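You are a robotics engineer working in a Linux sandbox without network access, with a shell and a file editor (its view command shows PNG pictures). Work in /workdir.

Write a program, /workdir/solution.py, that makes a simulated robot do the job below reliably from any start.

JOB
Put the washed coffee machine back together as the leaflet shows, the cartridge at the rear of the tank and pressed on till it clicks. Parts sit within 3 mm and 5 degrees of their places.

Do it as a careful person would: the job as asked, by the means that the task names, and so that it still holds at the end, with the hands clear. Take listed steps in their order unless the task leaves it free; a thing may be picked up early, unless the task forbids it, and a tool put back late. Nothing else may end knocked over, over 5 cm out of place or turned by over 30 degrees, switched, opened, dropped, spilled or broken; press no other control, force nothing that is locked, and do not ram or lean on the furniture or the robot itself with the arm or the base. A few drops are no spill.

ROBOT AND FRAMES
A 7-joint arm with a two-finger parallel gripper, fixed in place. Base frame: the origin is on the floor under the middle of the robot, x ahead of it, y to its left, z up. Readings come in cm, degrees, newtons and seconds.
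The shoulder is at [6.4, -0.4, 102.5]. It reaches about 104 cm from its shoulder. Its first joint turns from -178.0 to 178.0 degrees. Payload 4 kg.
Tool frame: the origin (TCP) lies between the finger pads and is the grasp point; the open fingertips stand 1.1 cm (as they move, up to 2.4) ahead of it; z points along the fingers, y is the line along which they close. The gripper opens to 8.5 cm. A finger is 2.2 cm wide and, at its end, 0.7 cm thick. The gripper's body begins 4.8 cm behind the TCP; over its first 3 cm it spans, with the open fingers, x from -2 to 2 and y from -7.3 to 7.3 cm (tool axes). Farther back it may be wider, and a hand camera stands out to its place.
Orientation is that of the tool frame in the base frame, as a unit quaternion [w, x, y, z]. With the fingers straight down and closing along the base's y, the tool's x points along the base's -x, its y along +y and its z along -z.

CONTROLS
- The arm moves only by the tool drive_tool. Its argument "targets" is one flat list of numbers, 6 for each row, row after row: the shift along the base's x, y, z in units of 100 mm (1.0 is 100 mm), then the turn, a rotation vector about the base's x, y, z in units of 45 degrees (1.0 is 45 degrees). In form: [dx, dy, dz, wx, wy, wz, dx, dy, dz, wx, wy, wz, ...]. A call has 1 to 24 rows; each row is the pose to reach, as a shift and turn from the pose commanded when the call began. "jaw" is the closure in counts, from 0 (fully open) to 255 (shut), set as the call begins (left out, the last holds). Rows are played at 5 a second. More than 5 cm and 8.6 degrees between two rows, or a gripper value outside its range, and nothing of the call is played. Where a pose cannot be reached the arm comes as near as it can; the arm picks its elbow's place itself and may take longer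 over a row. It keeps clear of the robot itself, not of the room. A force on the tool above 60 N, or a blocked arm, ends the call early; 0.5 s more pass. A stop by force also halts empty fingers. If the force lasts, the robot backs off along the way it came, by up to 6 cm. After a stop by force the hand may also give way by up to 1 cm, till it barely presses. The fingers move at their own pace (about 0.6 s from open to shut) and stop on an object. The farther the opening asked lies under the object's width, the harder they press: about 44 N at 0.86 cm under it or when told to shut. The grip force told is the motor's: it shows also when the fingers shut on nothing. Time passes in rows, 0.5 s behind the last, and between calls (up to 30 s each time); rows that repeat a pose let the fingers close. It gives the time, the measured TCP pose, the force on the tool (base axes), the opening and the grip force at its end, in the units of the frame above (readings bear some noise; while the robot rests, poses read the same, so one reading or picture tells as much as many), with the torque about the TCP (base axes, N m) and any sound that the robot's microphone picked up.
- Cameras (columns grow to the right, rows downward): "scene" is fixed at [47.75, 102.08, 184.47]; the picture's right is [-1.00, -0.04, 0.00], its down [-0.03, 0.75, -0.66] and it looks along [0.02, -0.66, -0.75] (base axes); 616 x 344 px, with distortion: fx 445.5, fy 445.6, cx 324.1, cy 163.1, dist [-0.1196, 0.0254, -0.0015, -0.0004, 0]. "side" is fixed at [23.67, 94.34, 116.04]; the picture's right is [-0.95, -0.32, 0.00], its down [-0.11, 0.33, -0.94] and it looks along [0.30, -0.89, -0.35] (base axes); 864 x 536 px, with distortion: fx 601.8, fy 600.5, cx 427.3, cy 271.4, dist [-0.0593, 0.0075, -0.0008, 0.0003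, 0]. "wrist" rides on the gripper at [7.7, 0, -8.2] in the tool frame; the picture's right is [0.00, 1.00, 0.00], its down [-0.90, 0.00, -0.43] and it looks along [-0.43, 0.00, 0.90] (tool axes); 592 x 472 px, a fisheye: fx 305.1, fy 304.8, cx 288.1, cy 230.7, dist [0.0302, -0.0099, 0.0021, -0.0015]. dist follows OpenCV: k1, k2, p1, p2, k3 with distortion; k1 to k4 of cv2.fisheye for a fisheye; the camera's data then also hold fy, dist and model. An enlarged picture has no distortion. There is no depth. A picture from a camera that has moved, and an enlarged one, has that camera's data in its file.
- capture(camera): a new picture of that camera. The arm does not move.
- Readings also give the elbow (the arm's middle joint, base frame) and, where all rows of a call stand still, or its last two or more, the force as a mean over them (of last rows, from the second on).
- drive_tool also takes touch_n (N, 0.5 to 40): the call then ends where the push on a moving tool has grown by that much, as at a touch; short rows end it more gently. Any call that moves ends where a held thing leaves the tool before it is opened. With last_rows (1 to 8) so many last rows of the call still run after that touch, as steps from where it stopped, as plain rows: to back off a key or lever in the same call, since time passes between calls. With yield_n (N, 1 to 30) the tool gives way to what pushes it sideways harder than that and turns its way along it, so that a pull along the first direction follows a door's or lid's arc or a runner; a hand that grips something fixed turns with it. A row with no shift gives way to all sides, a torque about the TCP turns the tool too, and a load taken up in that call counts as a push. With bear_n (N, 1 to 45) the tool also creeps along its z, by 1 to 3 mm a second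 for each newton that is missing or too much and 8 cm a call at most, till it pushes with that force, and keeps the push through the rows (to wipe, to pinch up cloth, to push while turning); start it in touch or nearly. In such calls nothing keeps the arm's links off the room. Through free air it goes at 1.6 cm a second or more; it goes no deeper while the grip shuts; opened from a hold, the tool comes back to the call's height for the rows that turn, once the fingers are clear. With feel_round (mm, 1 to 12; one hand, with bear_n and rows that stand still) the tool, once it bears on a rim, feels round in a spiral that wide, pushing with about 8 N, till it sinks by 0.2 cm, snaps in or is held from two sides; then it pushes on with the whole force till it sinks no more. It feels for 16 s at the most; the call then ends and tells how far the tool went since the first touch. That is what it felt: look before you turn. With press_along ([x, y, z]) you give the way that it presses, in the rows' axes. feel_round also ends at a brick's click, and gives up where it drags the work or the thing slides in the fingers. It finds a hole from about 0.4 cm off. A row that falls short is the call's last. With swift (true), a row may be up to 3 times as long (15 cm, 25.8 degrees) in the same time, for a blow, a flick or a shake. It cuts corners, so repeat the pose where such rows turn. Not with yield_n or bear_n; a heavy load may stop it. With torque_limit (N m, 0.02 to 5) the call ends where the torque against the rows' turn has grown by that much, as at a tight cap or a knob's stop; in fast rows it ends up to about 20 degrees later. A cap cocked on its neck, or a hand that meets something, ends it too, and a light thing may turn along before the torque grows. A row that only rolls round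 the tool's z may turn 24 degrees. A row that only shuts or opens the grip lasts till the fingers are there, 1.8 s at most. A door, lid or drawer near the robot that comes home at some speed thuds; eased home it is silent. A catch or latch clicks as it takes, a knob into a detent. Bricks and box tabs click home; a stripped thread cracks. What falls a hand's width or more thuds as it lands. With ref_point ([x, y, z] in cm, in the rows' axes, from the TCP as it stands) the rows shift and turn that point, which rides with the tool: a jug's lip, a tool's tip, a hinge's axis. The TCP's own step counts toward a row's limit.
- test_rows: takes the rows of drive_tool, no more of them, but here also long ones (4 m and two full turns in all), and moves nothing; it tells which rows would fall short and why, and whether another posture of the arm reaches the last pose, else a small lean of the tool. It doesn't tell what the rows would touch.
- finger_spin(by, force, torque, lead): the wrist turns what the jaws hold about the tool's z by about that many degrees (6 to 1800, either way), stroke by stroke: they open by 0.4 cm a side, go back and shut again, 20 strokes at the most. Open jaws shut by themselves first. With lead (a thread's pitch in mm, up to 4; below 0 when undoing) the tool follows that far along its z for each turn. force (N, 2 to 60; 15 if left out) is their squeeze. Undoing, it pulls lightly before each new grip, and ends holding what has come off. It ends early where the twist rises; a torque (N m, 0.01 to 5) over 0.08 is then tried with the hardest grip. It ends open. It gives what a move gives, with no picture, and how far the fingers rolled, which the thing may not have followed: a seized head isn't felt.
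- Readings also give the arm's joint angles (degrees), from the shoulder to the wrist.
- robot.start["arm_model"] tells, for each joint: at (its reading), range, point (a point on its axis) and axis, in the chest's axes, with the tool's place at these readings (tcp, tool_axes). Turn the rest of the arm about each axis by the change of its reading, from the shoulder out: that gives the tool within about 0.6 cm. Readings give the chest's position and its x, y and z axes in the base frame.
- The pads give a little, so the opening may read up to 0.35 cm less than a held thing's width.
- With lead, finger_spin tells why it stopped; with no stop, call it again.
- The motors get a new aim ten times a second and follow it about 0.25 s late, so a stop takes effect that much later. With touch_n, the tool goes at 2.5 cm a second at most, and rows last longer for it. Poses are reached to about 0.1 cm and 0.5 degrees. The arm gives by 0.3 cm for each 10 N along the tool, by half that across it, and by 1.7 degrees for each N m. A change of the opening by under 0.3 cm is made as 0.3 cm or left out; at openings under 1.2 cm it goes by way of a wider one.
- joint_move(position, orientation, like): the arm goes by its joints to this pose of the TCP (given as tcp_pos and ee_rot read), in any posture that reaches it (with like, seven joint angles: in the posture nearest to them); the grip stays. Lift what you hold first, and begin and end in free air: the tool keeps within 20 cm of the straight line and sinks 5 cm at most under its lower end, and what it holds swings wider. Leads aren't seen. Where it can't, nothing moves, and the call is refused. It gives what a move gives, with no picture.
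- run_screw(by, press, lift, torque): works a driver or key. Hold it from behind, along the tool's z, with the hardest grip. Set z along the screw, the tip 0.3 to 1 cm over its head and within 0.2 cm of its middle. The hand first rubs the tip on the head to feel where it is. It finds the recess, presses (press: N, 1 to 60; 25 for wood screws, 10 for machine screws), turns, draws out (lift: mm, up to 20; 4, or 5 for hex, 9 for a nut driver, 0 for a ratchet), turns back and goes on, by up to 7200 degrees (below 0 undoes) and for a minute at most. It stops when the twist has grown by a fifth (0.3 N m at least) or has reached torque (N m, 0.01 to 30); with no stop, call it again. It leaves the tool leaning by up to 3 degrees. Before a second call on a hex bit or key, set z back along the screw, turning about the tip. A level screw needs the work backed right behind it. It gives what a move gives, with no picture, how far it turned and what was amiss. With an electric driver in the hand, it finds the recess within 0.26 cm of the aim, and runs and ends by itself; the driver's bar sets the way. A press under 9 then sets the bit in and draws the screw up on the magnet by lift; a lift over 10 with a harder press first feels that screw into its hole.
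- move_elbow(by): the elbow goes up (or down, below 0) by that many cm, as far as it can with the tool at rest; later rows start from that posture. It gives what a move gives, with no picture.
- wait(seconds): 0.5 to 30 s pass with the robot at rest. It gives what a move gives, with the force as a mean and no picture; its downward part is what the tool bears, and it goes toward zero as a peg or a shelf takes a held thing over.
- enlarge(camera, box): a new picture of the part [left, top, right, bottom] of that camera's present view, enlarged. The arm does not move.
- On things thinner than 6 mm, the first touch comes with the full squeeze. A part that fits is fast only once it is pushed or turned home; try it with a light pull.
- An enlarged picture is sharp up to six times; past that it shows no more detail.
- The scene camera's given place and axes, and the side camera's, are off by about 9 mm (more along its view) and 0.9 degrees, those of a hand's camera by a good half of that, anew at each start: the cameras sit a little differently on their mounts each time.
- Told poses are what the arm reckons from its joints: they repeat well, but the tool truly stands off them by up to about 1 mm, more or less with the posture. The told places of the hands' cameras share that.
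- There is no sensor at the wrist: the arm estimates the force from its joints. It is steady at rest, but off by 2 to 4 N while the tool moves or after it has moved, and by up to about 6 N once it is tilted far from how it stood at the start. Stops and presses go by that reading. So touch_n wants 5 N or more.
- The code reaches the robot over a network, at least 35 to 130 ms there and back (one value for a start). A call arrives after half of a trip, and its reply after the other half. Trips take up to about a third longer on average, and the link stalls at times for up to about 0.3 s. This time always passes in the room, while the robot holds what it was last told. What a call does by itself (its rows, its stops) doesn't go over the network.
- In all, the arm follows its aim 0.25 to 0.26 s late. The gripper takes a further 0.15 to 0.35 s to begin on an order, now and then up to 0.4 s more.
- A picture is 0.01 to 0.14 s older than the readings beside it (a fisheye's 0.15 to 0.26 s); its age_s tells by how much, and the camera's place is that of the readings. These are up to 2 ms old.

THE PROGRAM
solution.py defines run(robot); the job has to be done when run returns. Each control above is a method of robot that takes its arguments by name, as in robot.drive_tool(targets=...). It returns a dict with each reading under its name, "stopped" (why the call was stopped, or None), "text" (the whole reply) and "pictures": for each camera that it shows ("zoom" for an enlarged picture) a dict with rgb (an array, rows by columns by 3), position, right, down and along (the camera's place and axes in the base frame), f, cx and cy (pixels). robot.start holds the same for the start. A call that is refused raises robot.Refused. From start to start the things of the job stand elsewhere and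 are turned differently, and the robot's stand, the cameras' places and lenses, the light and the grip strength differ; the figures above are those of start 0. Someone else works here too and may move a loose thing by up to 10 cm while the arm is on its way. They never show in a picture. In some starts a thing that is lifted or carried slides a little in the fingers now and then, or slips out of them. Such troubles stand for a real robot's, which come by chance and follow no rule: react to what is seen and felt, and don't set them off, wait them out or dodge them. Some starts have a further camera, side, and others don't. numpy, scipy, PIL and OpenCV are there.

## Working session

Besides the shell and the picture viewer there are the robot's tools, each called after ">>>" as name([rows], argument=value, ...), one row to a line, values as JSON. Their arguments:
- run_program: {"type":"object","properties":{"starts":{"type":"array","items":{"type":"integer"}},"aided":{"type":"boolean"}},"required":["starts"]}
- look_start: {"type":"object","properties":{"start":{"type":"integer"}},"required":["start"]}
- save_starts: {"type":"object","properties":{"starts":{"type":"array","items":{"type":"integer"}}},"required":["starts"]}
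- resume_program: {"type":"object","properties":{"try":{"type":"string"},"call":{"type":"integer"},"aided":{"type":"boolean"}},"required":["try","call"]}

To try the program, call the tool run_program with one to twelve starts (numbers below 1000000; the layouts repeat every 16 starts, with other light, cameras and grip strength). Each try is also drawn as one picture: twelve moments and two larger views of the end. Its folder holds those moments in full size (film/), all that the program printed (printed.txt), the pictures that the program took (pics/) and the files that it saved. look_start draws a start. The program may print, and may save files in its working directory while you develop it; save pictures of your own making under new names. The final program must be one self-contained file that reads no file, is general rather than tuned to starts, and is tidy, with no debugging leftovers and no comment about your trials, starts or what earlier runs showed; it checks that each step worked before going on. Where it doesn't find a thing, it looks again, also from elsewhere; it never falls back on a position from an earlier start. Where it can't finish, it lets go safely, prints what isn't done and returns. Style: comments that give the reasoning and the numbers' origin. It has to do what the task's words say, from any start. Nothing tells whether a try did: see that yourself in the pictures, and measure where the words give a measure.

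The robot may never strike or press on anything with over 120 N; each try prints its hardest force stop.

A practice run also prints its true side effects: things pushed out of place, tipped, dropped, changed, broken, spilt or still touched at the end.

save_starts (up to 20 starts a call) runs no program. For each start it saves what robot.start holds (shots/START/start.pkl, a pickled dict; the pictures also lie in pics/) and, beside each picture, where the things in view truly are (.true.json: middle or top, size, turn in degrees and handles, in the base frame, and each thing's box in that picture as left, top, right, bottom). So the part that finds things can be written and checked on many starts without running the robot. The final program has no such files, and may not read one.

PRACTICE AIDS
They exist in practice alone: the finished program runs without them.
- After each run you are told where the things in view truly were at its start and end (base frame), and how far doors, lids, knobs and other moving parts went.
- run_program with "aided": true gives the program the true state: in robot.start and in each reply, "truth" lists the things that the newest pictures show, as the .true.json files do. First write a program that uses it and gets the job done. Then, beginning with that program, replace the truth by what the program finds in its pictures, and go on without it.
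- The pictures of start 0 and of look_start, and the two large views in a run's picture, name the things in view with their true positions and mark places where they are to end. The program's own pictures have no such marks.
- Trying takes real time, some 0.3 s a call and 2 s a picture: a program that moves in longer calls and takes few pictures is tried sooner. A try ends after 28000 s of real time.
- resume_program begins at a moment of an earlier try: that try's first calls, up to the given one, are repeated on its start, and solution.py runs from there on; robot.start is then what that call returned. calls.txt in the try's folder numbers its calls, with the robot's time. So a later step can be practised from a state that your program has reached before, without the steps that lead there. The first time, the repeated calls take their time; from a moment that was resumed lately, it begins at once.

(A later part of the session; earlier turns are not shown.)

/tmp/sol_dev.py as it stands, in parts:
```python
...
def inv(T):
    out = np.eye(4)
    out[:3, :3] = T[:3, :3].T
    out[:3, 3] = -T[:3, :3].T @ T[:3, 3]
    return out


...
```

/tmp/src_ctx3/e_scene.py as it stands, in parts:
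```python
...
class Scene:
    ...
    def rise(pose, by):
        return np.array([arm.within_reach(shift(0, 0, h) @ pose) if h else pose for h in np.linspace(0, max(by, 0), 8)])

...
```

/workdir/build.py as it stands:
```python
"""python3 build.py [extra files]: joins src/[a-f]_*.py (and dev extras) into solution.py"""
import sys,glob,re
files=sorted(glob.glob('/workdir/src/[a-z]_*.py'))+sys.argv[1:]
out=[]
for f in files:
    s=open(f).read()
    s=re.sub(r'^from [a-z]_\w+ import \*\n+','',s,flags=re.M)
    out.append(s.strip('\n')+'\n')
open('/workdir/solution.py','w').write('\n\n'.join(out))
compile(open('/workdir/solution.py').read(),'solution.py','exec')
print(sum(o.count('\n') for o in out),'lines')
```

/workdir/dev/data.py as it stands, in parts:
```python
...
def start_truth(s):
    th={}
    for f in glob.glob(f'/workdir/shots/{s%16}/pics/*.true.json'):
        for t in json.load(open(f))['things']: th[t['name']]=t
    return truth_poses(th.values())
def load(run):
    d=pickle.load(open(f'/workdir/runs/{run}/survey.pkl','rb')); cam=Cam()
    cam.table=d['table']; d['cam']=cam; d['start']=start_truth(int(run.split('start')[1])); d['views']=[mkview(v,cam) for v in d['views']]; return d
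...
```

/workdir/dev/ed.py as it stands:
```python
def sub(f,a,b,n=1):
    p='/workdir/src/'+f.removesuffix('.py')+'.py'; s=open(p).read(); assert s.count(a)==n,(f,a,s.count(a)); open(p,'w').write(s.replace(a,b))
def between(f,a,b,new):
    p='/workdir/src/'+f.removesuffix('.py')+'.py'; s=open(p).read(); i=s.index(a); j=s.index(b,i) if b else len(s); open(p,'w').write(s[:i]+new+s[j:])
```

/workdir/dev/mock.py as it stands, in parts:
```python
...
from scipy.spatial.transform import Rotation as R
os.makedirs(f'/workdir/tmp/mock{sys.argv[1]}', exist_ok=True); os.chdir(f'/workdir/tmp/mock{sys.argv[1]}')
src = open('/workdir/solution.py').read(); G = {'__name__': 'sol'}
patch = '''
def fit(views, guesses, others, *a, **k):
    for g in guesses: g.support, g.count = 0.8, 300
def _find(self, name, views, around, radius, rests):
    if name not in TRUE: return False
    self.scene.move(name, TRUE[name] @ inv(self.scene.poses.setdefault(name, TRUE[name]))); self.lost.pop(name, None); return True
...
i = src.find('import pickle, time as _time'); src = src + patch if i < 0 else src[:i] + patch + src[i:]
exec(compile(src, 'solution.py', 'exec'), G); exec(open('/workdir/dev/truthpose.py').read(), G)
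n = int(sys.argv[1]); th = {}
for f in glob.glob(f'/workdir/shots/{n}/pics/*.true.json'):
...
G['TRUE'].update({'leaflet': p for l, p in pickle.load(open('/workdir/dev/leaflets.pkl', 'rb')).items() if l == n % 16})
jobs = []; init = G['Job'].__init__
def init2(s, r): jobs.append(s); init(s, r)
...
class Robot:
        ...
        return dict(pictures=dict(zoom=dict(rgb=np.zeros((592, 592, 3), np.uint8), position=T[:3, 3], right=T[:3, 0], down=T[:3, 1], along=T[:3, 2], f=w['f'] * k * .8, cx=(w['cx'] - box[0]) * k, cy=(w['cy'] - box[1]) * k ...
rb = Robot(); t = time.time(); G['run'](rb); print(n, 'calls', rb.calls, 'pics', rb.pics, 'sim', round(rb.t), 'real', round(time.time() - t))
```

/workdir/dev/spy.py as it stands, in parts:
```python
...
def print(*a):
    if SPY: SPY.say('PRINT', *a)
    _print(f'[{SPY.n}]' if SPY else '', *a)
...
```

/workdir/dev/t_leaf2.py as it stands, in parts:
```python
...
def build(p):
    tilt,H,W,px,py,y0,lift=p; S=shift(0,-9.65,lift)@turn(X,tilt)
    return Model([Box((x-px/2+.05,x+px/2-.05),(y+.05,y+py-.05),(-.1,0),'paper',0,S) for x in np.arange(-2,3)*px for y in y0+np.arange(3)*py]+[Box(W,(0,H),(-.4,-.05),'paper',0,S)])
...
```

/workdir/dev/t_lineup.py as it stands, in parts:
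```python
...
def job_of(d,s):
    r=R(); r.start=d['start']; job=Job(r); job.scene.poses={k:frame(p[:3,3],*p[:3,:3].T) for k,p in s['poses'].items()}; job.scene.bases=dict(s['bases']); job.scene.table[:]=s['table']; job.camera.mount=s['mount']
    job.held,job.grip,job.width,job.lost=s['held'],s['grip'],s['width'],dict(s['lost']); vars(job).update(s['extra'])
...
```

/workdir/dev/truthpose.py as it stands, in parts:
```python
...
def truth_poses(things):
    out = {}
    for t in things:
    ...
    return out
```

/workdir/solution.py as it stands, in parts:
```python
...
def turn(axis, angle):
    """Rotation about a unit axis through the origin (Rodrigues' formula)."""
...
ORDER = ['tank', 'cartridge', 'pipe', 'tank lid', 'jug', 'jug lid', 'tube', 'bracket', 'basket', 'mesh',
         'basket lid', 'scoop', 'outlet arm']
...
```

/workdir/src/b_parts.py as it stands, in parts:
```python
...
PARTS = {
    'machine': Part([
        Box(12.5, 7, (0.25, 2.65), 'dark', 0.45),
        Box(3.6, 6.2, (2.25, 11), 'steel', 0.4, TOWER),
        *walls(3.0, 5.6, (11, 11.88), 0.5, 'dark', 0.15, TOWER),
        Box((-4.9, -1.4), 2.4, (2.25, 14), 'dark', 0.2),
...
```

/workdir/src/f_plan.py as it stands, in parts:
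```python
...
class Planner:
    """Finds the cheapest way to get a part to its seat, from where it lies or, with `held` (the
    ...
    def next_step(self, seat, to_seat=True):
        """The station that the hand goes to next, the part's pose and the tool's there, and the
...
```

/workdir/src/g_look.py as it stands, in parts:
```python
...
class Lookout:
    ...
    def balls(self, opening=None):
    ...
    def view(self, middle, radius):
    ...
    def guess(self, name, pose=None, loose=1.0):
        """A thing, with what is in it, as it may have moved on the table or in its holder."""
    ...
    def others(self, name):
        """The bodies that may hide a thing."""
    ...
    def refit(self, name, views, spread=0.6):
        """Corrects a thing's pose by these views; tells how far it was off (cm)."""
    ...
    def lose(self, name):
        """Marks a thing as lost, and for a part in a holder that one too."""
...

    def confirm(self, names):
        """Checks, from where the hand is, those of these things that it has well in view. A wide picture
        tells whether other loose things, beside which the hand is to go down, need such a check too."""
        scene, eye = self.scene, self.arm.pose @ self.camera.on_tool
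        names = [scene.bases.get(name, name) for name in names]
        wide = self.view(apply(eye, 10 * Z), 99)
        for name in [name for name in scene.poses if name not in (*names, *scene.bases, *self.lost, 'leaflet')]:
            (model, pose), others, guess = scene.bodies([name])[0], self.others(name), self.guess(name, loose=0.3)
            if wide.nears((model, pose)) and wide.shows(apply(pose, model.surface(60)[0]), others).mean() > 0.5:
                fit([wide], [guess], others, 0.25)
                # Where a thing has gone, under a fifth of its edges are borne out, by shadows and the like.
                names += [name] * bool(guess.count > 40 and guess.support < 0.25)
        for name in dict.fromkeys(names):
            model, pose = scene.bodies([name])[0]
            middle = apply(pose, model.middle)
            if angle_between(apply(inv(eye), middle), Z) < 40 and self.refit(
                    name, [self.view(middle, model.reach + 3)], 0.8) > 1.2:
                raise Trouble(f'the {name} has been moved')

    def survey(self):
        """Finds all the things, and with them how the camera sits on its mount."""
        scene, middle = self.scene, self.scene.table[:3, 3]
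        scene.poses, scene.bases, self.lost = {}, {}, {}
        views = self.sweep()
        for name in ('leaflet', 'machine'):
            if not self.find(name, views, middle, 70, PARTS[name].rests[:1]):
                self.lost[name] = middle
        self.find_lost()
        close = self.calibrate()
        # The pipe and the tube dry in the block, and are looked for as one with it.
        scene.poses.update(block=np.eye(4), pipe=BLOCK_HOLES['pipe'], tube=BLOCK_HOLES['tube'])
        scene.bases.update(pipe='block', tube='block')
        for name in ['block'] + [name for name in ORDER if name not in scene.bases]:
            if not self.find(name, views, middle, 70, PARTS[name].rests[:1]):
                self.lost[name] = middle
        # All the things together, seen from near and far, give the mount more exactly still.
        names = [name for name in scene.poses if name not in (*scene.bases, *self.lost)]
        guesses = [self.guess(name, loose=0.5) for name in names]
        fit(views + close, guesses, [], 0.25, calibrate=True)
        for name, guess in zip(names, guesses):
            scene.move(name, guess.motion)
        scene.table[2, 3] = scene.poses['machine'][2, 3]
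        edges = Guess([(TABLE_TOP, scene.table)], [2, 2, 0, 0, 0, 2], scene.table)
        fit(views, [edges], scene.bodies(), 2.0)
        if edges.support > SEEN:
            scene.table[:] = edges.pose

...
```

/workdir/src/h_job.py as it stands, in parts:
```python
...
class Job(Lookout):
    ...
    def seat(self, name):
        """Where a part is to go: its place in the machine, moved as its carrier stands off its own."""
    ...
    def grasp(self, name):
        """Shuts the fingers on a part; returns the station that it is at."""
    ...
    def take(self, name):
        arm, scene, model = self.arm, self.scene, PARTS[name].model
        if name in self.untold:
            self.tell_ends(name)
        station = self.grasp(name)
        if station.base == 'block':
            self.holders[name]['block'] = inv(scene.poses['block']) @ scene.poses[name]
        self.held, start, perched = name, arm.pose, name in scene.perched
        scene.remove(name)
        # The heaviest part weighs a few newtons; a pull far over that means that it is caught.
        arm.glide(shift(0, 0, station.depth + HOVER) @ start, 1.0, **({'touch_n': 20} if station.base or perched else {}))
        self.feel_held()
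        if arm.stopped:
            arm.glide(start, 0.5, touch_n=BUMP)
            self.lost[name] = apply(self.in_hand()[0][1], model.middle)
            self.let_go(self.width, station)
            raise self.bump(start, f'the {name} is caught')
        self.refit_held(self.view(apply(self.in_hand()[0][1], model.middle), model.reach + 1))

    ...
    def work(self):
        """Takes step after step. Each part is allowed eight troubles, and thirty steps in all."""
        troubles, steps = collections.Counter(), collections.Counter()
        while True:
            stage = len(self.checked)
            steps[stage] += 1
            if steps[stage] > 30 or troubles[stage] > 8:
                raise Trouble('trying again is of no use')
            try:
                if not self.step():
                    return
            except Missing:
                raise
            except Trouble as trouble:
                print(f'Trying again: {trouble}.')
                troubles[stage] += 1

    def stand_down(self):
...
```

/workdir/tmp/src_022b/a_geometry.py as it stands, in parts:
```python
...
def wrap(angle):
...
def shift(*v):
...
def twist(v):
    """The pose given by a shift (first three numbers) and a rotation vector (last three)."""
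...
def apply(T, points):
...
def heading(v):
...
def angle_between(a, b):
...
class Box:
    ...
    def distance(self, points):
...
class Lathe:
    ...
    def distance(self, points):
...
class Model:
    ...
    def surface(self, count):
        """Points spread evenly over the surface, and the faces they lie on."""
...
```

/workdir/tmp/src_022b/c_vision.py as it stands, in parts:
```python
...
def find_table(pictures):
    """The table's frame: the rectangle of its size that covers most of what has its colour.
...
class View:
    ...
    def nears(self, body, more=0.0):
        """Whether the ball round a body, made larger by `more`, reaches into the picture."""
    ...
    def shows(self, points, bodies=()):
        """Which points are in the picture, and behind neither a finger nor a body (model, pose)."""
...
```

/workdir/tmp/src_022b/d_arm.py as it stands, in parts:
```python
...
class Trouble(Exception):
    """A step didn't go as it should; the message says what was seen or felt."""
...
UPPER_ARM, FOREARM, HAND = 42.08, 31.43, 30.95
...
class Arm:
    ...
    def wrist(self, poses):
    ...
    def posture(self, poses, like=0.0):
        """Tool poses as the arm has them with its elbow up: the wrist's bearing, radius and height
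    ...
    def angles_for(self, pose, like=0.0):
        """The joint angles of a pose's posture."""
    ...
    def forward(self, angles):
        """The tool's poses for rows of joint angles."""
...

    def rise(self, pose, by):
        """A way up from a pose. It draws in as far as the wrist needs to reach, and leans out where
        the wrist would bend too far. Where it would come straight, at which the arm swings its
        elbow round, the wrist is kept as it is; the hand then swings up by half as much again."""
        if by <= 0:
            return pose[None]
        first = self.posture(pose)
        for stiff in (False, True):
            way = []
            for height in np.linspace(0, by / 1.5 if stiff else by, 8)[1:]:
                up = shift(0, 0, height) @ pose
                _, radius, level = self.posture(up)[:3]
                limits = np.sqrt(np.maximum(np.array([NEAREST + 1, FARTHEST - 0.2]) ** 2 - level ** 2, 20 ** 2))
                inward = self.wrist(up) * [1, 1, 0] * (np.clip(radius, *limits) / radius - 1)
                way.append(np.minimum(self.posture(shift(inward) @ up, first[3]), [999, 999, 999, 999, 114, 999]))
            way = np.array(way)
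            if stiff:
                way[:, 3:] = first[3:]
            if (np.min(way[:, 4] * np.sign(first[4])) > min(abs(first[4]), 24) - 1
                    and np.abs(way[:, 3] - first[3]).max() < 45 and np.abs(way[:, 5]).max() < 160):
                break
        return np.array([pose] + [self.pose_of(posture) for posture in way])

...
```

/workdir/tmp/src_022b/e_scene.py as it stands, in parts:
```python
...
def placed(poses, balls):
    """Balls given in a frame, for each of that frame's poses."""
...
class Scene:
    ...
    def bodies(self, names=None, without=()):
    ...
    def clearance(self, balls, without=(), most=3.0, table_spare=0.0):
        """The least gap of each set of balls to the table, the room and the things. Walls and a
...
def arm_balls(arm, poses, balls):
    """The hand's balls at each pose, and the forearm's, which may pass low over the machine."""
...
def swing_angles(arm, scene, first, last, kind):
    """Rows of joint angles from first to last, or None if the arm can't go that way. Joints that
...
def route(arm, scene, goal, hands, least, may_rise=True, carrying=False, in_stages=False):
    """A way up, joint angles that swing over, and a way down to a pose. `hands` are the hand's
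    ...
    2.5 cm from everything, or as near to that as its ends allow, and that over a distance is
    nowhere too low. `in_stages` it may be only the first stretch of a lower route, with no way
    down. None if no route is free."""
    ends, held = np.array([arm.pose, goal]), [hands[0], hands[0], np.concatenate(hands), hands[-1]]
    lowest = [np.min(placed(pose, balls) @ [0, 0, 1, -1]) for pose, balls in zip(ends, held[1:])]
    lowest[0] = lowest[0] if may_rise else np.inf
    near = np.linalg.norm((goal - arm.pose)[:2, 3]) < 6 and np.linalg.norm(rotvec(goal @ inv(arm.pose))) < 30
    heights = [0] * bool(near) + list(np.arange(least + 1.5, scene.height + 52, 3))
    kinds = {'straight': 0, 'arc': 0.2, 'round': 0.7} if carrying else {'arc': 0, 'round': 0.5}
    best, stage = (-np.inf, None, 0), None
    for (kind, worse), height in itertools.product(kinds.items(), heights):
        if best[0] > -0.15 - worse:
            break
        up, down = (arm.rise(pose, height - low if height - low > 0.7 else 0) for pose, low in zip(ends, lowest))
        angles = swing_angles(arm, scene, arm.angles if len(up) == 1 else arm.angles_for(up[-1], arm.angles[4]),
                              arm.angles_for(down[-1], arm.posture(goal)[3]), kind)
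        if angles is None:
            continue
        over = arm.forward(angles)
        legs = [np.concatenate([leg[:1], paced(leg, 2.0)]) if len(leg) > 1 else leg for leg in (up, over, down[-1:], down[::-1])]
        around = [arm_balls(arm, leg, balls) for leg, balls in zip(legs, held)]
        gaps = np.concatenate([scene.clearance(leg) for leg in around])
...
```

```bash
cd /workdir/dev; cat > /tmp/e4.py <<'E'
import sys; sys.path.insert(0,'/workdir/dev')
from ed import *
between('g_look','    def confirm(self, names):','    def survey(self):','''    def confirm(self, names):
        """Checks, from where the hand is, those of these things that it has well in view, and in
        one wide picture the other loose things beside which it is to go down."""
        scene, eye = self.scene, self.arm.pose @ self.camera.on_tool
        names = dict.fromkeys(scene.bases.get(name, name) for name in names)
        for name in names:
            model, pose = scene.bodies([name])[0]
            middle = apply(pose, model.middle)
            if angle_between(apply(inv(eye), middle), Z) < 40 and self.refit(
                    name, [self.view(middle, model.reach + 3)], 0.8) > 1.2:
                raise Trouble(f'the {name} has been moved')
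        wide = self.view(apply(eye, 10 * Z), 99)
        for name in [name for name in scene.poses if name not in (*names, *scene.bases, 'leaflet')]:
            (model, pose), others, guess = scene.bodies([name])[0], self.others(name), self.guess(name, loose=0.3)
            near = np.linalg.norm((pose - self.arm.pose)[:2, 3]) < 22 + model.reach
            if near and wide.nears((model, pose)) and wide.shows(apply(pose, model.surface(60)[0]), others).mean() > 0.5:
                fit([wide], [guess], others, 0.25)
                # Where a thing has gone, shadows and the like bear out a quarter of its edges at the most.
                if guess.count > 40 and guess.support < 0.28:
                    self.lose(name)
                    raise Trouble(f'the {name} is not where it was')

''')
sub('h_job',"""        station = self.grasp(name)
        if station.base == 'block':""","""        try:
            station = self.grasp(name)
        except NoGrip:
            # A fresh look may show more room round it.
            self.lose(name)
            raise
        if station.base == 'block':""")
sub('h_job',"""                troubles[stage] += 1
""","""                troubles[stage] += 3 if isinstance(trouble, NoGrip) else 1
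""")
sub('h_job',"Each part is allowed eight troubles, and thirty steps in all.","Each part is allowed thirty steps and eight troubles; having no grip counts as three.")
sub('h_job',"""            model, pose = scene.bodies([name])[0]
            self.refit(name, [self.view(apply(pose, model.middle), model.reach + 2)])

    def line_up""","""            model, pose = scene.bodies([name])[0]
            self.refit(name, [self.view(apply(pose, model.middle), model.reach + 2)])

    def line_up""")
E
python3 /tmp/e4.py; sed -i 's/def _find(self, name, views, around, radius, rests):/def _find(self, name, views, around, radius, rests, least=0):/' mock.py; cd ..; ./dv; (python3 dev/mock.py 2 | tail -3 &  python3 dev/mock.py 13 | tail -3; wait); grep "next_step" tmp/mock2/log.txt tmp/mock13/log.txt | grep -i block | cut -c1-200; W=200 ./lg 022_start1018 438 440 'xxx' | head -20
```

```text
2528 lines
[479] 
[479] calls 479 time 706.5000000000002 cpu 51
2 calls 324 pics 155 sim 707 real 51
[417] 
[417] calls 417 time 610.0999999999993 cpu 105
13 calls 285 pics 132 sim 610 real 105
tmp/mock2/log.txt:[ 122  183.6]  < next_step block[0 c0.0] machine[0 c0.1] grips [0. 0. 9.]a90w1.2/c0.0 (0.3s)
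tmp/mock2/log.txt:[ 238  352.6]  < next_step block[0 c0.0] machine[0f1.0 c1.0] grips [0.  0.  7.5]a90w2.2/c0.3 (2.0s)
tmp/mock2/log.txt:[ 385  566.2]  < next_step t[50 c2.6] block[40f0.5 c1.2] block[0 c0.0] machine[0f2.0 c2.6] grips [0.   0.17 3.87]a0w0.8/c1.8 [0.   0.   8.25]a-90w1.8/c0.7 (1.5s)
tmp/mock2/log.txt:[ 398  583.1]  < next_step block[40f0.5 c1.2] block[0 c0.0] machine[0f2.0 c2.6] grips [0.   0.17 3.87]a-0w0.8/c0.0 [0.   0.   8.25]a-90w1.8/c0.7 (1.3s)
tmp/mock2/log.txt:[ 413  611.6]  < next_step block[0 c0.0] machine[0f2.0 c2.6] grips [0.   0.   8.25]a-90w1.8/c0.7 (0.4s)
tmp/mock13/log.txt:[ 120  178.6]  < next_step block[10 c0.0] machine[10 c0.3] grips [-0.23  0.    9.72]a90w1.2/c0.1 (0.2s)
tmp/mock13/log.txt:[ 234  343.1]  < next_step block[0 c0.0] machine[0f1.0 c1.0] grips [0.  0.  7.5]a90w2.2/c0.3 (1.9s)
tmp/mock13/log.txt:[ 379  552.5]  < next_step t[10 c2.1] t[10 c0.8] t[50 c1.8] block[40f1.0 c1.9] block[0 c0.0] machine[0f2.0 c2.6] grips [ 0.   -0.34  2.33]a0w0.8/c1.8 [0.   0.17 3.87]a180w0.8/c1.8 [
tmp/mock13/log.txt:[ 393  569.0]  < next_step t[10 c0.8] t[40 c1.6] block[50f1.0 c2.2] block[0 c0.0] machine[0f2.0 c2.6] grips [ 0.   -0.34  2.33]a-0w0.8/c0.0 [0.   0.04 3.85]a180w0.8/c1.8 [0.   0.   
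tmp/mock13/log.txt:[ 394  570.3]  < next_step t[10 c0.9] t[50 c2.7] block[40f0.5 c1.2] block[0 c0.0] machine[0f2.0 c2.6] grips [ 0.   -0.34  2.33]a-0w0.8/c0.0 [0.   0.17 3.87]a0w0.8/c1.8 [0.   0.   8.
tmp/mock13/log.txt:[ 395  571.6]  < next_step t[10 c0.8] t[30 c1.3] block[60f1.0 c2.7] block[0 c0.0] machine[0f2.0 c2.6] grips [ 0.   -0.34  2.33]a-0w0.8/c0.0 [ 0.   -0.09  3.86]a180w0.8/c1.8 [0.   0.
tmp/mock13/log.txt:[ 396  572.9]  < next_step t[10 c1.0] t[40 c1.8] block[50f1.0 c2.2] block[0 c0.0] machine[0f2.0 c2.6] grips [ 0.   -0.34  2.33]a-0w0.8/c0.0 [0.   0.04 3.85]a180w0.8/c1.8 [0.   0.   
tmp/mock13/log.txt:[ 397  574.2]  < next_step t[10 c1.3] t[50 c2.5] block[40f0.5 c1.2] block[0 c0.0] machine[0f2.0 c2.6] grips [ 0.   -0.34  2.33]a-0w0.8/c0.0 [0.   0.17 3.87]a0w0.8/c1.8 [0.   0.   8.
tmp/mock13/log.txt:[ 398  575.5]  < next_step t[10 c1.3] t[50 c2.5] block[40f0.5 c1.2] block[0 c0.0] machine[0f2.0 c2.6] grips [ 0.   -0.34  2.33]a-0w0.8/c0.0 [0.   0.17 3.87]a0w0.8/c1.8 [0.   0.   8.
tmp/mock13/log.txt:[ 399  576.8]  < next_step t[10 c1.0] t[40 c1.8] block[50f1.0 c2.2] block[0 c0.0] machine[0f2.0 c2.6] grips [ 0.   -0.34  2.33]a-0w0.8/c0.0 [0.   0.04 3.85]a180w0.8/c1.8 [0.   0.   
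tmp/mock13/log.txt:[ 400  578.1]  < next_step t[10 c1.0] t[40 c2.3] block[50f1.0 c2.0] block[0 c0.0] machine[0f2.0 c2.6] grips [ 0.   -0.34  2.33]a-0w0.8/c0.0 [0.   0.04 3.85]a0w0.8/c1.8 [0.   0.   8.
tmp/mock13/log.txt:[ 401  579.4]  < next_step t[10 c1.2] t[50 c2.0] block[40f1.0 c2.0] block[0 c0.0] machine[0f2.0 c2.6] grips [ 0.   -0.34  2.33]a-0w0.8/c0.0 [0.   0.17 3.87]a180w0.8/c1.8 [0.   0.   
tmp/mock13/log.txt:[ 402  580.7]  < next_step t[10 c1.3] t[50 c3.0] block[40f0.5 c1.2] block[0 c0.0] machine[0f2.0 c2.6] grips [ 0.   -0.34  2.33]a-0w0.8/c0.0 [0.   0.17 3.87]a0w0.8/c1.8 [0.   0.   8.
[ 438 816.1] . drive 9 [35.53 31.65 83.17] F [-1.1 -1.5 0.4] w 1.96 q [81 62 -3 94 56 84 20] 
[ 439 816.1] view 439
[ 439 816.1] > refit scoop
[ 439 816.1] fit scoop sup 0.52 n 189 moved [-0.31 0.32 -0.02] [-4.01 -3.96 11.62]
[ 439 816.1] fit scoop sup 0.53 n 187 moved [-0.35 0.35 -0.03] [-4.62 -4.73 12.02]
[ 439 816.1] fit scoop sup 0.55 n 186 moved [-0.16 0.43 -0.02] [-3.6 -3.73 12.82]
[ 439 816.1] fit scoop sup 0.52 n 191 moved [-0.44 0.2 -0.03] [-3.67 -4.2 12.14]
[ 439 816.1] fit scoop sup 0.51 n 185 moved [-0.15 0.5 -0.03] [-3.88 -3.31 11.44]
[ 439 816.1] fit scoop sup 0.54 n 185 moved [-0.49 0.17 -0.03] [-3.91 -4.39 12.2 ]
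[ 439 816.1] fit scoop sup 0.51 n 191 moved [-0.23 0.08 -0.01] [-2.12 -3.48 -9.39]
[ 439 816.1] fit scoop sup 0.50 n 173 moved [0.16 0.3 0.02] [-2.66 1.12 18.75]
[ 439 816.1] fit scoop sup 0.56 n 186 moved [-0.06 0.39 -0.02] [-6.67 -0.35 12.13]
[ 439 816.1] fit scoop sup 0.47 n 177 moved [-0.1 -0.01 0.01] [ -1.98 -0.71 -13.06]
[ 439 816.1] fit scoop sup 0.46 n 178 moved [0.13 0.08 0. ] [-2.61 2.58 16.62]
[ 439 816.1] fit scoop sup 0.48 n 166 moved [-0.1 0.16 0. ] [-1.14 -1.97 -0.51]
[ 439 816.1] < refit 1.8185907124895477 scoop: d[ 2.54 -1.85 -2.83] yaw 12.8 tilt 8.7/30 (0.2s)
[ 439 816.1] < put scoop: d[ 2.54 -1.85 -2.83] yaw 12.8 tilt 8.7/30; machine: d[ 0.16 -0.06 -0.04] yaw 0.6 tilt 0.0/0 (2.7s)
[ 439 816.1] > take scoop
[ 439 816.1] > next_step
[ 439 816.1] < next_step block[9 c0.0] machine[0f2.0 c2.6] grips [0. 0. 8.25]a-90w1.8/c0.7 (0.2s)
```

```bash
cd /workdir; grep -vE "fit |view" tmp/mock13/log.txt | awk '{n=substr($0,2,4)+0; if (n>=388 && n<=396) print}' | cut -c1-200; grep PRINT tmp/mock13/log.txt | tail -5
```

```text
[ 388  563.7]  . drive 12 {'touch_n': 7.0} [80.33  8.93 79.43] F [0 0 0] w 1.8000000000000003 q [ 4 71  0 30 -7 72 43]  
[ 390  566.2]  . drive 10 {'touch_n': 7.0} [80.64  9.24 76.97] F [0 0 0] w 1.8000000000000003 q [ 4 74  0 29 -7 70 43]  
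[ 391  567.7]  . drive 5 {'jaw': 255} [80.64  9.24 76.97] F [0 0 0] w 0.8 q [ 4 74  0 29 -7 70 43]  
[ 392  569.0]  . drive 4  [80.64  9.24 78.17] F [0 0 0] w 0.8 q [ 4 73  0 28 -7 71 42]  
[ 393  569.0]  > refit_held
[ 393  569.0]  < refit_held 0.8  (0.0s)
[ 393  569.0] < take  (6.1s)
[ 393  569.0] > put scoop
[ 393  569.0]  > next_step
[ 393  569.0]  < next_step t[10 c0.8] t[40 c1.6] block[50f1.0 c2.2] block[0 c0.0] machine[0f2.0 c2.6] grips [ 0.   -0.34  2.33]a-0w0.8/c0.0 [0.   0.04 3.85]a180w0.8/c1.8 [0.   0.   8.25]a90w1.8/c0.7 (
[ 393  569.0]  > travel
[ 394  570.3]   . drive 4 {'touch_n': 12.0} [80.64  9.24 80.17] F [0 0 0] w 0.8 q [ 4 72  0 27 -7 74 42]  
[ 394  570.3]  <! travel Trouble('there is no free way for the arm')
[ 394  570.3] <! put Trouble('there is no free way for the arm')
[ 394  570.3] PRINT Trying again: there is no free way for the arm.
[ 394  570.3] > put scoop
[ 394  570.3]  > next_step
[ 394  570.3]  < next_step t[10 c0.9] t[50 c2.7] block[40f0.5 c1.2] block[0 c0.0] machine[0f2.0 c2.6] grips [ 0.   -0.34  2.33]a-0w0.8/c0.0 [0.   0.17 3.87]a0w0.8/c1.8 [0.   0.   8.25]a-90w1.8/c0.7 (4
[ 394  570.3]  > travel
[ 395  571.6]   . drive 4 {'touch_n': 12.0} [80.64  9.24 82.17] F [0 0 0] w 0.8 q [ 4 71  0 25 -7 76 42]  
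[ 395  571.6]  <! travel Trouble('there is no free way for the arm')
[ 395  571.6] <! put Trouble('there is no free way for the arm')
[ 395  571.6] PRINT Trying again: there is no free way for the arm.
[ 395  571.6] > put scoop
[ 395  571.6]  > next_step
[ 395  571.6]  < next_step t[10 c0.8] t[30 c1.3] block[60f1.0 c2.7] block[0 c0.0] machine[0f2.0 c2.6] grips [ 0.   -0.34  2.33]a-0w0.8/c0.0 [ 0.   -0.09  3.86]a180w0.8/c1.8 [0.   0.   8.25]a90w1.8/c0.
[ 395  571.6]  > travel
[ 396  572.9]   . drive 4 {'touch_n': 12.0} [80.64  9.24 84.17] F [0 0 0] w 0.8 q [ 4 71  0 23 -7 79 41]  
[ 396  572.9]  <! travel Trouble('there is no free way for the arm')
[ 396  572.9] <! put Trouble('there is no free way for the arm')
[ 396  572.9] PRINT Trying again: there is no free way for the arm.
[ 396  572.9] > put scoop
[ 396  572.9]  > next_step
[ 396  572.9]  < next_step t[10 c1.0] t[40 c1.8] block[50f1.0 c2.2] block[0 c0.0] machine[0f2.0 c2.6] grips [ 0.   -0.34  2.33]a-0w0.8/c0.0 [0.   0.04 3.85]a180w0.8/c1.8 [0.   0.   8.25]a90w1.8/c0.7 (
[ 396  572.9]  > travel
[ 402  580.7] PRINT Trying again: there is no free way for the arm.
[ 402  580.7] PRINT Stopping: trying again is of no use.
[ 417  610.1] PRINT Not done: scoop, outlet arm.
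[ 417  610.1] PRINT 
[ 417  610.1] PRINT calls 417 time 610.0999999999993 cpu 105
```

```bash
cd /workdir/dev; cat t_route.py | head -30; cat > /tmp/r13.py <<'E'
import sys; sys.path.insert(0,'/workdir/dev')
from t_lineup import *
import e_scene
d=pickle.load(open('/workdir/tmp/mock13/shots.pkl','rb'))
s=[s for s in d['shots'] if s['kind']=='state' and s['what']=='put' and s['args']==['scoop']][0]
job=job_of(d,s); arm,scene=job.arm,job.scene
st,pose,tool,_,_=Planner(arm,scene,'scoop',(job.grip,job.width)).next_step(job.seat('scoop'))
goal=shift(0,0,1.2)@tool; print(goal, arm.pose, scene.table, job.least, arm.posture(goal), arm.posture(arm.pose))
hands_=[job.balls()]
for kind in ('straight','arc','round'):
  for height in (78.5,84.5,93.5,105):
    ends=np.array([arm.pose,goal]); lowest=[np.min(placed(p,hands_[0])@[0,0,1,-1]) for p in ends]
    up,down=(arm.rise(p,height-l if height-l>.7 else 0) for p,l in zip(ends,lowest))
    angles=swing_angles(arm,scene,arm.angles if len(up)==1 else arm.angles_for(up[-1],arm.angles[4]),arm.angles_for(down[-1],arm.posture(goal)[3]),kind)
    if angles is None: print(kind,height,None); continue
    over=arm.forward(angles)
    print(kind,height,[np.round(scene.clearance(arm_balls(arm,leg,hands_[0])).min(),1) for leg in (up,over,down)], np.round(scene.clearance(arm_balls(arm,over,hands_[0]))[::4],1), angles[0].round(),angles[-1].round())
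E
python3 /tmp/r13.py
```

```text
from show import *
from h_job import *
class R: pass
def job_at(run,n,what=None):
    d=loadrun(run); st=[s for s in d['shots'] if s['kind']=='state' and s['n']==n and (what is None or s['what']==what)][0]
    r=R(); r.start=d['start']; job=Job(r); job.scene.poses={k:frame(p[:3,3],*p[:3,:3].T) for k,p in st['poses'].items()}; job.scene.bases=st['bases']; job.scene.table[:]=st['table']; job.camera.mount=st['mount']
    job.held,job.grip,job.width,job.lost=st['held'],st['grip'],st['width'],st['lost']; vars(job).update(st['extra'])
    job.arm.pose,job.arm.angles,job.arm.opening=st['tool'],st['angles'],st['opening']
    return job
if __name__=='__main__':
    job=job_at('015_start1',113); arm,scene=job.arm,job.scene
    pl=Planner(arm,scene,'cartridge',(job.grip,job.width)); station,pose,tool,_,_=pl.next_step(job.seat('cartridge'))
    goal=shift(0,0,1.2)@tool; print(goal, arm.posture(goal), arm.posture(arm.pose))
    balls=job.balls()
    lowest=[np.min(placed(p,balls)@[0,0,1,-1]) for p in (arm.pose,goal)]
    for height in scene.height+np.arange(14.5,52,6):
        up,down=(arm.rise(p,height-low) for p,low in zip((arm.pose,goal),lowest))
        angles=np.linspace(arm.angles_for(up[-1],arm.angles[4]),arm.angles_for(down[-1],arm.posture(goal)[3]),41); over=arm.forward(angles)
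        print(height,[scene.clearance(arm_balls(arm,l,balls)).min().round(2) for l in (up,over,down)], down[-1][:3,3], over[:,2,3].min())
        if height<90: print(scene.clearance(arm_balls(arm,down,balls)), down[:,:3,3])
[[-0.    1.    0.   51.  ]
 [ 0.98  0.    0.17  3.89]
 [ 0.17 -0.   -0.98 78.05]
 [ 0.    0.    0.    1.  ]] [[ 0.7   0.71  0.12 80.64]
 [ 0.7  -0.71  0.12  9.24]
 [ 0.17  0.   -0.98 78.17]
 [ 0.    0.    0.    1.  ]] [[-0.    1.    0.   79.  ]
 [-1.   -0.    0.    0.  ]
 [ 0.    0.    1.   73.88]
 [ 0.    0.    0.    1.  ]] 76.875 [ -1.9   45.03   6.06 -17.22  35.9  106.02] [ 4.38 71.06  6.18 -6.86 71.22 42.4 ]
straight 78.5 [np.float64(0.6), np.float64(-4.4), np.float64(1.1)] [ 1.  -1.7 -4.1 -4.4 -3.8 -3.5 -2.6 -1.   0.5  2.7  3. ] [ 4. 71.  0. 26. -7. 75. 42.] [ -2.  37.   0. 104. -15.  41. 104.]
straight 84.5 [np.float64(0.6), np.float64(-2.4), np.float64(1.1)] [ 1.  -0.9 -1.8 -2.3 -2.4 -2.  -1.3 -0.1  1.2  2.7  3. ] [ 4. 69.  0. 20. -7. 83. 41.] [ -2.  31.   0. 101. -13.  50. 100.]
straight 93.5 [np.float64(-0.2), np.float64(-1.0), np.float64(1.1)] [-0.2 -0.2 -0.9 -0.6 -0.6 -0.6 -0.6  1.2  3.   3.   3. ] [ 4. 62.  0. 20. -6. 91. 40.] [ -2.  24.   0.  93. -11.  64.  97.]
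straight 105 [np.float64(0.1), np.float64(3.0), np.float64(1.1)] [3. 3. 3. 3. 3. 3. 3. 3. 3. 3. 3.] [  4.  52.   0.  20.  -7. 101.  39.] [ -2.  19.   0.  78. -10.  84.  93.]
arc 78.5 [np.float64(0.6), np.float64(-4.0), np.float64(1.1)] [ 1.  -0.5 -2.1 -3.8 -3.6 -3.7 -3.3 -2.3 -0.8  1.9  3. ] [ 4. 71.  0. 26. -7. 75. 42.] [ -2.  37.   0. 104. -15.  41. 104.]
arc 84.5 [np.float64(0.6), np.float64(-2.4), np.float64(1.1)] [ 1.  -0.8 -1.1 -1.4 -2.2 -1.7 -1.1 -0.6  0.8  2.2  3. ] [ 4. 69.  0. 20. -7. 83. 41.] [ -2.  31.   0. 101. -13.  50. 100.]
arc 93.5 [np.float64(-0.2), np.float64(-0.7), np.float64(1.1)] [-0.2 -0.2 -0.2 -0.7 -0.6 -0.1  0.2  0.   2.5  3.   3. ] [ 4. 62.  0. 20. -6. 91. 40.] [ -2.  24.   0.  93. -11.  64.  97.]
arc 105 [np.float64(0.1), np.float64(3.0), np.float64(1.1)] [3. 3. 3. 3. 3. 3. 3. 3. 3. 3. 3.] [  4.  52.   0.  20.  -7. 101.  39.] [ -2.  19.   0.  78. -10.  84.  93.]
round 78.5 [np.float64(0.6), np.float64(-3.1), np.float64(1.1)] [ 1.  -0.5 -2.1 -3.1 -2.5 -2.5 -2.5 -2.2 -0.4  2.1  3. ] [ 4. 71.  0. 26. -7. 75. 42.] [ -2.  37.   0. 104. -15.  41. 104.]
round 84.5 [np.float64(0.6), np.float64(-1.7), np.float64(1.1)] [ 1.  -0.7 -1.1 -1.3 -1.1 -1.3 -1.6 -0.7  1.   2.4  3. ] [ 4. 69.  0. 20. -7. 83. 41.] [ -2.  31.   0. 101. -13.  50. 100.]
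round 93.5 [np.float64(-0.2), np.float64(-0.2), np.float64(1.1)] [-0.2 -0.1  0.  -0.   0.2  0.2  0.2  0.   2.6  3.   3. ] [ 4. 62.  0. 20. -6. 91. 40.] [ -2.  24.   0.  93. -11.  64.  97.]
round 105 [np.float64(0.1), np.float64(3.0), np.float64(1.1)] [3. 3. 3. 3. 3. 3. 3. 3. 3. 3. 3.] [  4.  52.   0.  20.  -7. 101.  39.] [ -2.  19.   0.  78. -10.  84.  93.]
```

```bash
cd /workdir/dev; cat > /tmp/e5.py <<'E'
import sys; sys.path.insert(0,'/workdir/dev')
from ed import *
sub('d_arm','''    def rise(self, pose, by):
        """A way up from a pose. It draws in as far as the wrist needs to reach, and leans out where
        the wrist would bend too far. Where it would come straight, at which the arm swings its
        elbow round, the wrist is kept as it is; the hand then swings up by half as much again."""
''','''    def rise(self, pose, by, plumb=False):
        """A way up from a pose. It draws in as far as the wrist needs to reach or, if `plumb`, leans the
        hand over the TCP for that. It leans out where the wrist would bend too far. Where the wrist would
        come straight, at which the arm swings its elbow round, it is kept as it is; the hand then swings
        up by half as much again."""
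''')
sub('d_arm','''                way.append(np.minimum(self.posture(shift(inward) @ up, first[3]), [999, 999, 999, 999, 114, 999]))
''','''                lean = plumb * np.degrees(np.cross(inward, up[:3, 2]) / HAND)
                up = shift(self.shoulder + self.wrist(up) + inward) @ twist(np.r_[0, 0, 0, lean]) @ shift(
                    -up[:3, 3]) @ up @ shift(0, 0, HAND)
                way.append(np.minimum(self.posture(up, first[3]), [999, 999, 999, 999, 114, 999]))
''')
sub('e_scene',"""    kinds = {'straight': 0, 'arc': 0.2, 'round': 0.7} if carrying else {'arc': 0, 'round': 0.5}
""","""    kinds = [('straight', False, 0)] * bool(carrying) + [
        (kind, plumb, worse + 0.2 * bool(carrying)) for kind, plumb, worse in (('arc', False, 0), ('arc', True, 0.3), ('round', False, 0.5))]
""")
sub('e_scene',"for (kind, worse), height in itertools.product(kinds.items(), heights):","for (kind, plumb, worse), height in itertools.product(kinds, heights):")
sub('e_scene',"height - low if height - low > 0.7 else 0) for","height - low if height - low > 0.7 else 0, plumb) for")
E
python3 /tmp/e5.py; cat >> /tmp/r13.py <<'E'
print(arm.rise(arm.pose,25,True)[:,:3,3], arm.rise(arm.pose,25)[:,:3,3])
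r=route(arm,scene,goal,hands_,job.least,True,'scoop',True); print(None if r is None else (r[0][-1],len(r[1])))
E
python3 /tmp/r13.py | tail -22; sed -n 1,58p ../src/a_geometry.py; cat truthpose.py; python3 ../dump.py | head -40
```

```text
round 84.5 [np.float64(0.6), np.float64(-1.7), np.float64(1.1)] [ 1.  -0.7 -1.1 -1.3 -1.1 -1.3 -1.6 -0.7  1.   2.4  3. ] [ 4. 69.  0. 20. -7. 83. 41.] [ -2.  31.   0. 101. -13.  50. 100.]
round 93.5 [np.float64(-0.2), np.float64(-0.2), np.float64(1.1)] [-0.2 -0.1  0.  -0.   0.2  0.2  0.2  0.   2.6  3.   3. ] [ 4. 62.  0. 20. -6. 91. 40.] [ -2.  24.   0.  93. -11.  64.  97.]
round 105 [np.float64(0.1), np.float64(3.0), np.float64(1.1)] [3. 3. 3. 3. 3. 3. 3. 3. 3. 3. 3.] [  4.  52.   0.  20.  -7. 101.  39.] [ -2.  19.   0.  78. -10.  84.  93.]
[[ 80.64   9.24  78.17]
 [ 80.64   9.24  81.74]
 [ 80.64   9.24  85.31]
 [ 80.63   9.23  88.98]
 [ 80.61   9.21  92.71]
 [ 80.58   9.18  96.51]
 [ 80.53   9.14 100.4 ]
 [ 80.45   9.08 104.42]] [[ 80.64   9.24  78.17]
 [ 80.64   9.24  81.74]
 [ 80.64   9.24  85.31]
 [ 79.99   9.19  88.89]
 [ 79.03   9.12  92.46]
 [ 77.88   9.03  96.03]
 [ 76.52   8.92  99.6 ]
 [ 74.94   8.8  103.17]]
(array([[  0.64,   0.66,   0.38,  80.26],
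       [  0.67,  -0.73,   0.13,   8.96],
       [  0.37,   0.17,  -0.91, 110.66],
       [  0.  ,   0.  ,   0.  ,   1.  ]]), 41)
import collections
import contextlib
import copy
import functools
import itertools

import numpy as np
import cv2
from numpy.linalg import inv
from scipy.ndimage import gaussian_filter1d, maximum_filter
from scipy.spatial import ConvexHull
from scipy.spatial.transform import Rotation, Slerp

# ----------------------------------------------------------------------------------------
# Poses: 4 x 4 matrices, lengths in cm, angles in degrees.
# ----------------------------------------------------------------------------------------
X, Y, Z = np.eye(3)


def unit(v):
    v = np.asarray(v, float)
    return v / np.maximum(np.linalg.norm(v, axis=-1, keepdims=True), 1e-12)


def wrap(angle):
    return (angle + 180.0) % 360.0 - 180.0


def shift(*v):
    T = np.eye(4)
    T[:3, 3] = v[0] if len(v) == 1 else v
    return T


def turn(axis, angle):
    """Rotation about a unit axis through the origin (Rodrigues' formula)."""
    x, y, z = axis
    K = np.array([[0, -z, y], [z, 0, -x], [-y, x, 0]], float)
    a = np.radians(angle)
    T = np.eye(4)
    T[:3, :3] += np.sin(a) * K + (1 - np.cos(a)) * K @ K
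    return T


def twist(v):
    """The pose given by a shift (first three numbers) and a rotation vector (last three)."""
    angle = np.linalg.norm(v[3:])
    T = turn(np.asarray(v[3:]) / angle, angle) if angle > 1e-12 else np.eye(4)
    T[:3, 3] = v[:3]
    return T


def rotvec(T):
    return Rotation.from_matrix(T[:3, :3]).as_rotvec(degrees=True)


def frame(origin, x, y, z):
    T = shift(origin)
TRUTH_NAMES = {'coffee machine': 'machine', 'water tank': 'tank', 'riser pipe': 'pipe', 'tank lid': 'tank lid', 'coffee jug': 'jug', 'jug lid': 'jug lid',
  'mixing tube': 'tube', 'basket bracket': 'bracket', 'filter basket': 'basket', 'mesh filter': 'mesh', 'basket lid': 'basket lid', 'outlet arm': 'outlet arm',
  'coffee scoop': 'scoop', 'filter cartridge': 'cartridge', 'drying block': 'block', 'leaflet': 'leaflet'}
def truth_poses(things):
    out = {}
    for t in things:
        n = TRUTH_NAMES.get(t['name'])
        if n is None: continue
        R = turn(Z, t['yaw'])
        if n == 'cartridge': R = R @ turn(Y, t['tilt'])
        if n == 'scoop': R = R @ turn(X, t['tilt'])
        out[n] = shift(t['centre']) @ R @ shift(-PARTS[n].model.middle)
    if 'block' not in out and 'tube' in out: out['block'] = out['tube'] @ shift(0, 0, -.4)
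    return outTraceback (most recent call last):
  File "/workdir/dev/../dump.py", line 3, in <module>
    d=pickle.load(open(f'shots/{s}/start.pkl','rb'))
                  ~~~~^^^^^^^^^^^^^^^^^^^^^^^^^^^^^
FileNotFoundError: [Errno 2] No such file or directory: 'shots/0/start.pkl'
```

```bash
cd /workdir/dev; cat > /tmp/lay.py <<'E'
import sys; sys.path.insert(0,'/workdir/dev')
from data import *
from e_scene import *
L=pickle.load(open('/workdir/dev/leaflets.pkl','rb'))
for n in range(16):
    T=start_truth(n); st=pickle.load(open(f'/workdir/shots/{n}/start.pkl','rb')); tb=find_table(st['pictures'])
    names=[k for k in T if k not in('pipe','tube','leaflet')]
    P={k:apply(inv(tb),apply(T[k],PARTS[k].model.middle))[:2] for k in names}
    r={k:np.linalg.norm(apply(T[k],PARTS[k].model.middle)[:2]-[6.4,0]) for k in names}
    gaps=[]
    for a in names:
        pts=apply(T[a],PARTS[a].model.surface(300)[0]); pts[:,2]=np.clip(pts[:,2],74,76)
        gaps.append(min(PARTS[b].model.distance(apply(inv(T[b]),pts)).min() for b in names if b!=a))
    Q=np.array(list(P.values()))
    print(n,'tb',tb[:2,3].round(),round(heading(tb[:3,0])),'M',P['machine'].round(),round(wrap(heading(T['machine'][:3,0])-heading(tb[:3,0]))),'r%.0f'%r['machine'],'x',Q[:,0].min().round(),Q[:,0].max().round(),'y',Q[:,1].min().round(),Q[:,1].max().round(),'r %.0f-%.0f'%(min(r.values()),max(r.values())),'gaps',np.sort(gaps)[[0,3,6]].round(1),'leaf',apply(inv(tb),L[n][:3,3])[:2].round() if n in L else None)
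E
python3 /tmp/lay.py
```

```text
0 tb [71. -3.] -92 M [-4. -7.] -6 r58 x -49.0 41.0 y -26.0 5.0 r 40-77 gaps [2.5 3.1 3.7] leaf [10. 21.]
1 tb [78.  3.] -90 M [ 1. -9.] -6 r62 x -39.0 45.0 y -28.0 3.0 r 45-80 gaps [0.4 3.7 4.3] leaf [28. 14.]
2 tb [64.  2.] -90 M [ 1. -9.] 15 r49 x -49.0 46.0 y -30.0 11.0 r 31-70 gaps [2.9 4.1 5.4] leaf [23. 16.]
3 tb [74. 31.] -46 M [-2. -5.] 5 r69 x -36.0 40.0 y -33.0 0.0 r 40-92 gaps [2.5 3.3 4.3] leaf [23. 14.]
4 tb [73. 18.] -90 M [ 3. -5.] -5 r63 x -44.0 42.0 y -27.0 -1.0 r 42-80 gaps [-0.1  2.2  4. ] leaf [24. 20.]
5 tb [63.  0.] -90 M [-1. -8.] 0 r48 x -32.0 47.0 y -27.0 6.0 r 32-77 gaps [2.  2.9 3.7] leaf [ 7. 19.]
6 tb [79.  8.] -90 M [ -2. -12.] -178 r62 x -28.0 50.0 y -30.0 7.0 r 46-85 gaps [1.5 3.2 4.5] leaf [25. 15.]
7 tb [55. 46.] -46 M [ 2. -9.] 12 r59 x -40.0 44.0 y -31.0 3.0 r 37-83 gaps [2.5 2.9 4.3] leaf [13. 21.]
8 tb [69.  2.] -90 M [ 1. -8.] 16 r55 x -42.0 52.0 y -30.0 7.0 r 36-77 gaps [1.8 2.7 2.9] leaf [28. 13.]
9 tb [72.  2.] -90 M [-0. -8.] 10 r58 x -45.0 48.0 y -29.0 4.0 r 42-74 gaps [2.5 3.1 4.2] leaf [21. 19.]
10 tb [69. -4.] -90 M [  2. -10.] -2 r53 x -45.0 42.0 y -28.0 7.0 r 36-76 gaps [3.  3.5 5.1] leaf [16. 15.]
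11 tb [60. 46.] -46 M [-1. -6.] -3 r64 x -46.0 45.0 y -30.0 1.0 r 43-79 gaps [2.9 5.3 6.3] leaf [ 8. 20.]
12 tb [79. 14.] -90 M [ -4. -11.] 1 r64 x -43.0 48.0 y -31.0 -2.0 r 46-82 gaps [-0.1  2.6  4.4] leaf [15. 17.]
13 tb [79.  0.] -90 M [ -0. -12.] -1 r61 x -46.0 43.0 y -29.0 1.0 r 47-83 gaps [1.1 2.2 3.7] leaf [16. 21.]
14 tb [79. -3.] -90 M [  0. -10.] 2 r63 x -46.0 43.0 y -31.0 1.0 r 42-85 gaps [2.6 2.9 5. ] leaf None
15 tb [73.  5.] -90 M [-12.   6.] 89 r75 x -46.0 46.0 y -33.0 6.0 r 39-82 gaps [2.2 2.7 5.4] leaf [30. 19.]
```

```bash
cd /workdir/dev; python3 - <<'E'
s=open('mock.py').read()
s=s.replace("os.makedirs(f'/workdir/tmp/mock{sys.argv[1]}', exist_ok=True); os.chdir(f'/workdir/tmp/mock{sys.argv[1]}')","SEED = int(sys.argv[1]); os.makedirs(f'/workdir/tmp/mock{SEED}', exist_ok=True); os.chdir(f'/workdir/tmp/mock{SEED}')")
s=s.replace("src = open('/workdir/solution.py').read()","src = open(os.environ.get('SOL', '/workdir/solution.py')).read()")
s=s.replace("n = int(sys.argv[1]); th = {}","n = SEED % 16; th = {}")
s=s.replace("jobs = []; init","""if SEED >= 100: exec(open('/workdir/dev/shuffle.py').read(), G); G['shuffle'](G['TRUE'], pickle.load(open(f'/workdir/shots/{n}/start.pkl', 'rb')), SEED)
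jobs = []; init""")
s=s.replace("print(n, 'calls'","print(SEED, 'calls'")
s=s.replace("rb = Robot(); t","G['_dump'] = None\nrb = Robot(); t")
open('mock.py','w').write(s)
open('shuffle.py','w').write('''
def shuffle(T, start, seed):
    rng = np.random.default_rng(seed); tb = find_table(start['pictures'])
    def spot(name, xy, yaw):
        c = apply(T[name], PARTS[name].model.middle); p = apply(tb, (*xy, 0))
        return shift(p[0], p[1], 0) @ turn(Z, yaw) @ shift(-c[0], -c[1], 0)
    yaw = rng.choice([0, 0, 0, 0, 180, 90, -90]) + rng.uniform(-20, 20)
    T['machine'] = spot('machine', (rng.uniform(-8, 8), rng.uniform(-13, -3)), heading(tb[:3, 0]) + yaw - heading(T['machine'][:3, 0])) @ T['machine']
    done = ['machine'] + ['leaflet'] * ('leaflet' in T)
    for name in ['block'] + [n for n in rng.permutation(ORDER) if n not in ('pipe', 'tube')]:
        for _ in range(3000):
            M = spot(name, (rng.uniform(-48, 50), rng.uniform(-30, 6)), rng.uniform(0, 360)); pose = M @ T[name]
            pts = apply(pose, PARTS[name].model.surface(150)[0]); pts[:, 2] = np.clip(pts[:, 2], 74, 76)
            r = np.linalg.norm(apply(pose, PARTS[name].model.middle)[:2] - [6.4, 0])
            if 32 < r < 84 and np.all(np.abs(apply(inv(tb), pts)[:, :2]) < [56, 33]) and min(PARTS[b].model.distance(apply(inv(T[b]), pts)).min() for b in done) > 2: break
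        for k in [name] + ['pipe', 'tube'] * (name == 'block'): T[k] = M @ T[k]
        done.append(name)
''')
E
cat > ../mocks <<'E'
#!/bin/sh
# mocks FROM TO : kinematic mock on these seeds (>=100 shuffled), summary in tmp/mocks.txt
cd /workdir; python3 build.py dev/truthpose.py dev/spy.py >/dev/null; cp solution.py tmp/sol_mock.py
seq $1 $2 | SOL=/workdir/tmp/sol_mock.py OMP_NUM_THREADS=1 xargs -P 2 -I{} sh -c 'python3 dev/mock.py {} 2>&1 | grep -vE "^\[[0-9]+\] *$|cpu|together again" | sort | uniq -c | sort -k2 | cut -c1-150 | tail -5 | sed "s/^/{}: /"; grep -q "Trying\|Stopping\|Trace" tmp/mock{}/log.txt || rm -f tmp/mock{}/shots.pkl' > tmp/mocks.txt
E
chmod +x ../mocks; cd ..; ./mocks 0 15; cat tmp/mocks.txt
```

```text
0:       1 0 calls 325 pics 153 sim 708 real 39
1:       1 1 calls 364 pics 171 sim 788 real 49
2:       1 2 calls 324 pics 155 sim 707 real 41
3:       1 3 calls 329 pics 152 sim 714 real 41
4:       1 4 calls 353 pics 160 sim 770 real 47
5:       1 5 calls 323 pics 156 sim 702 real 39
6:       1 6 calls 327 pics 152 sim 723 real 47
7:       1 7 calls 343 pics 165 sim 752 real 46
8:       1 8 calls 339 pics 162 sim 742 real 40
9:       1 9 calls 340 pics 165 sim 731 real 52
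10:       1 10 calls 328 pics 152 sim 714 real 50
11:       1 11 calls 328 pics 153 sim 714 real 45
12:       1 12 calls 333 pics 156 sim 730 real 47
13:       1 13 calls 334 pics 163 sim 726 real 58
14:       1 14 calls 328 pics 171 sim 768 real 28
15:       1 15 calls 356 pics 159 sim 793 real 70
```

```bash
cd /workdir; ./dv; cp -r src tmp/src_023
```

```text
2533 lines
```

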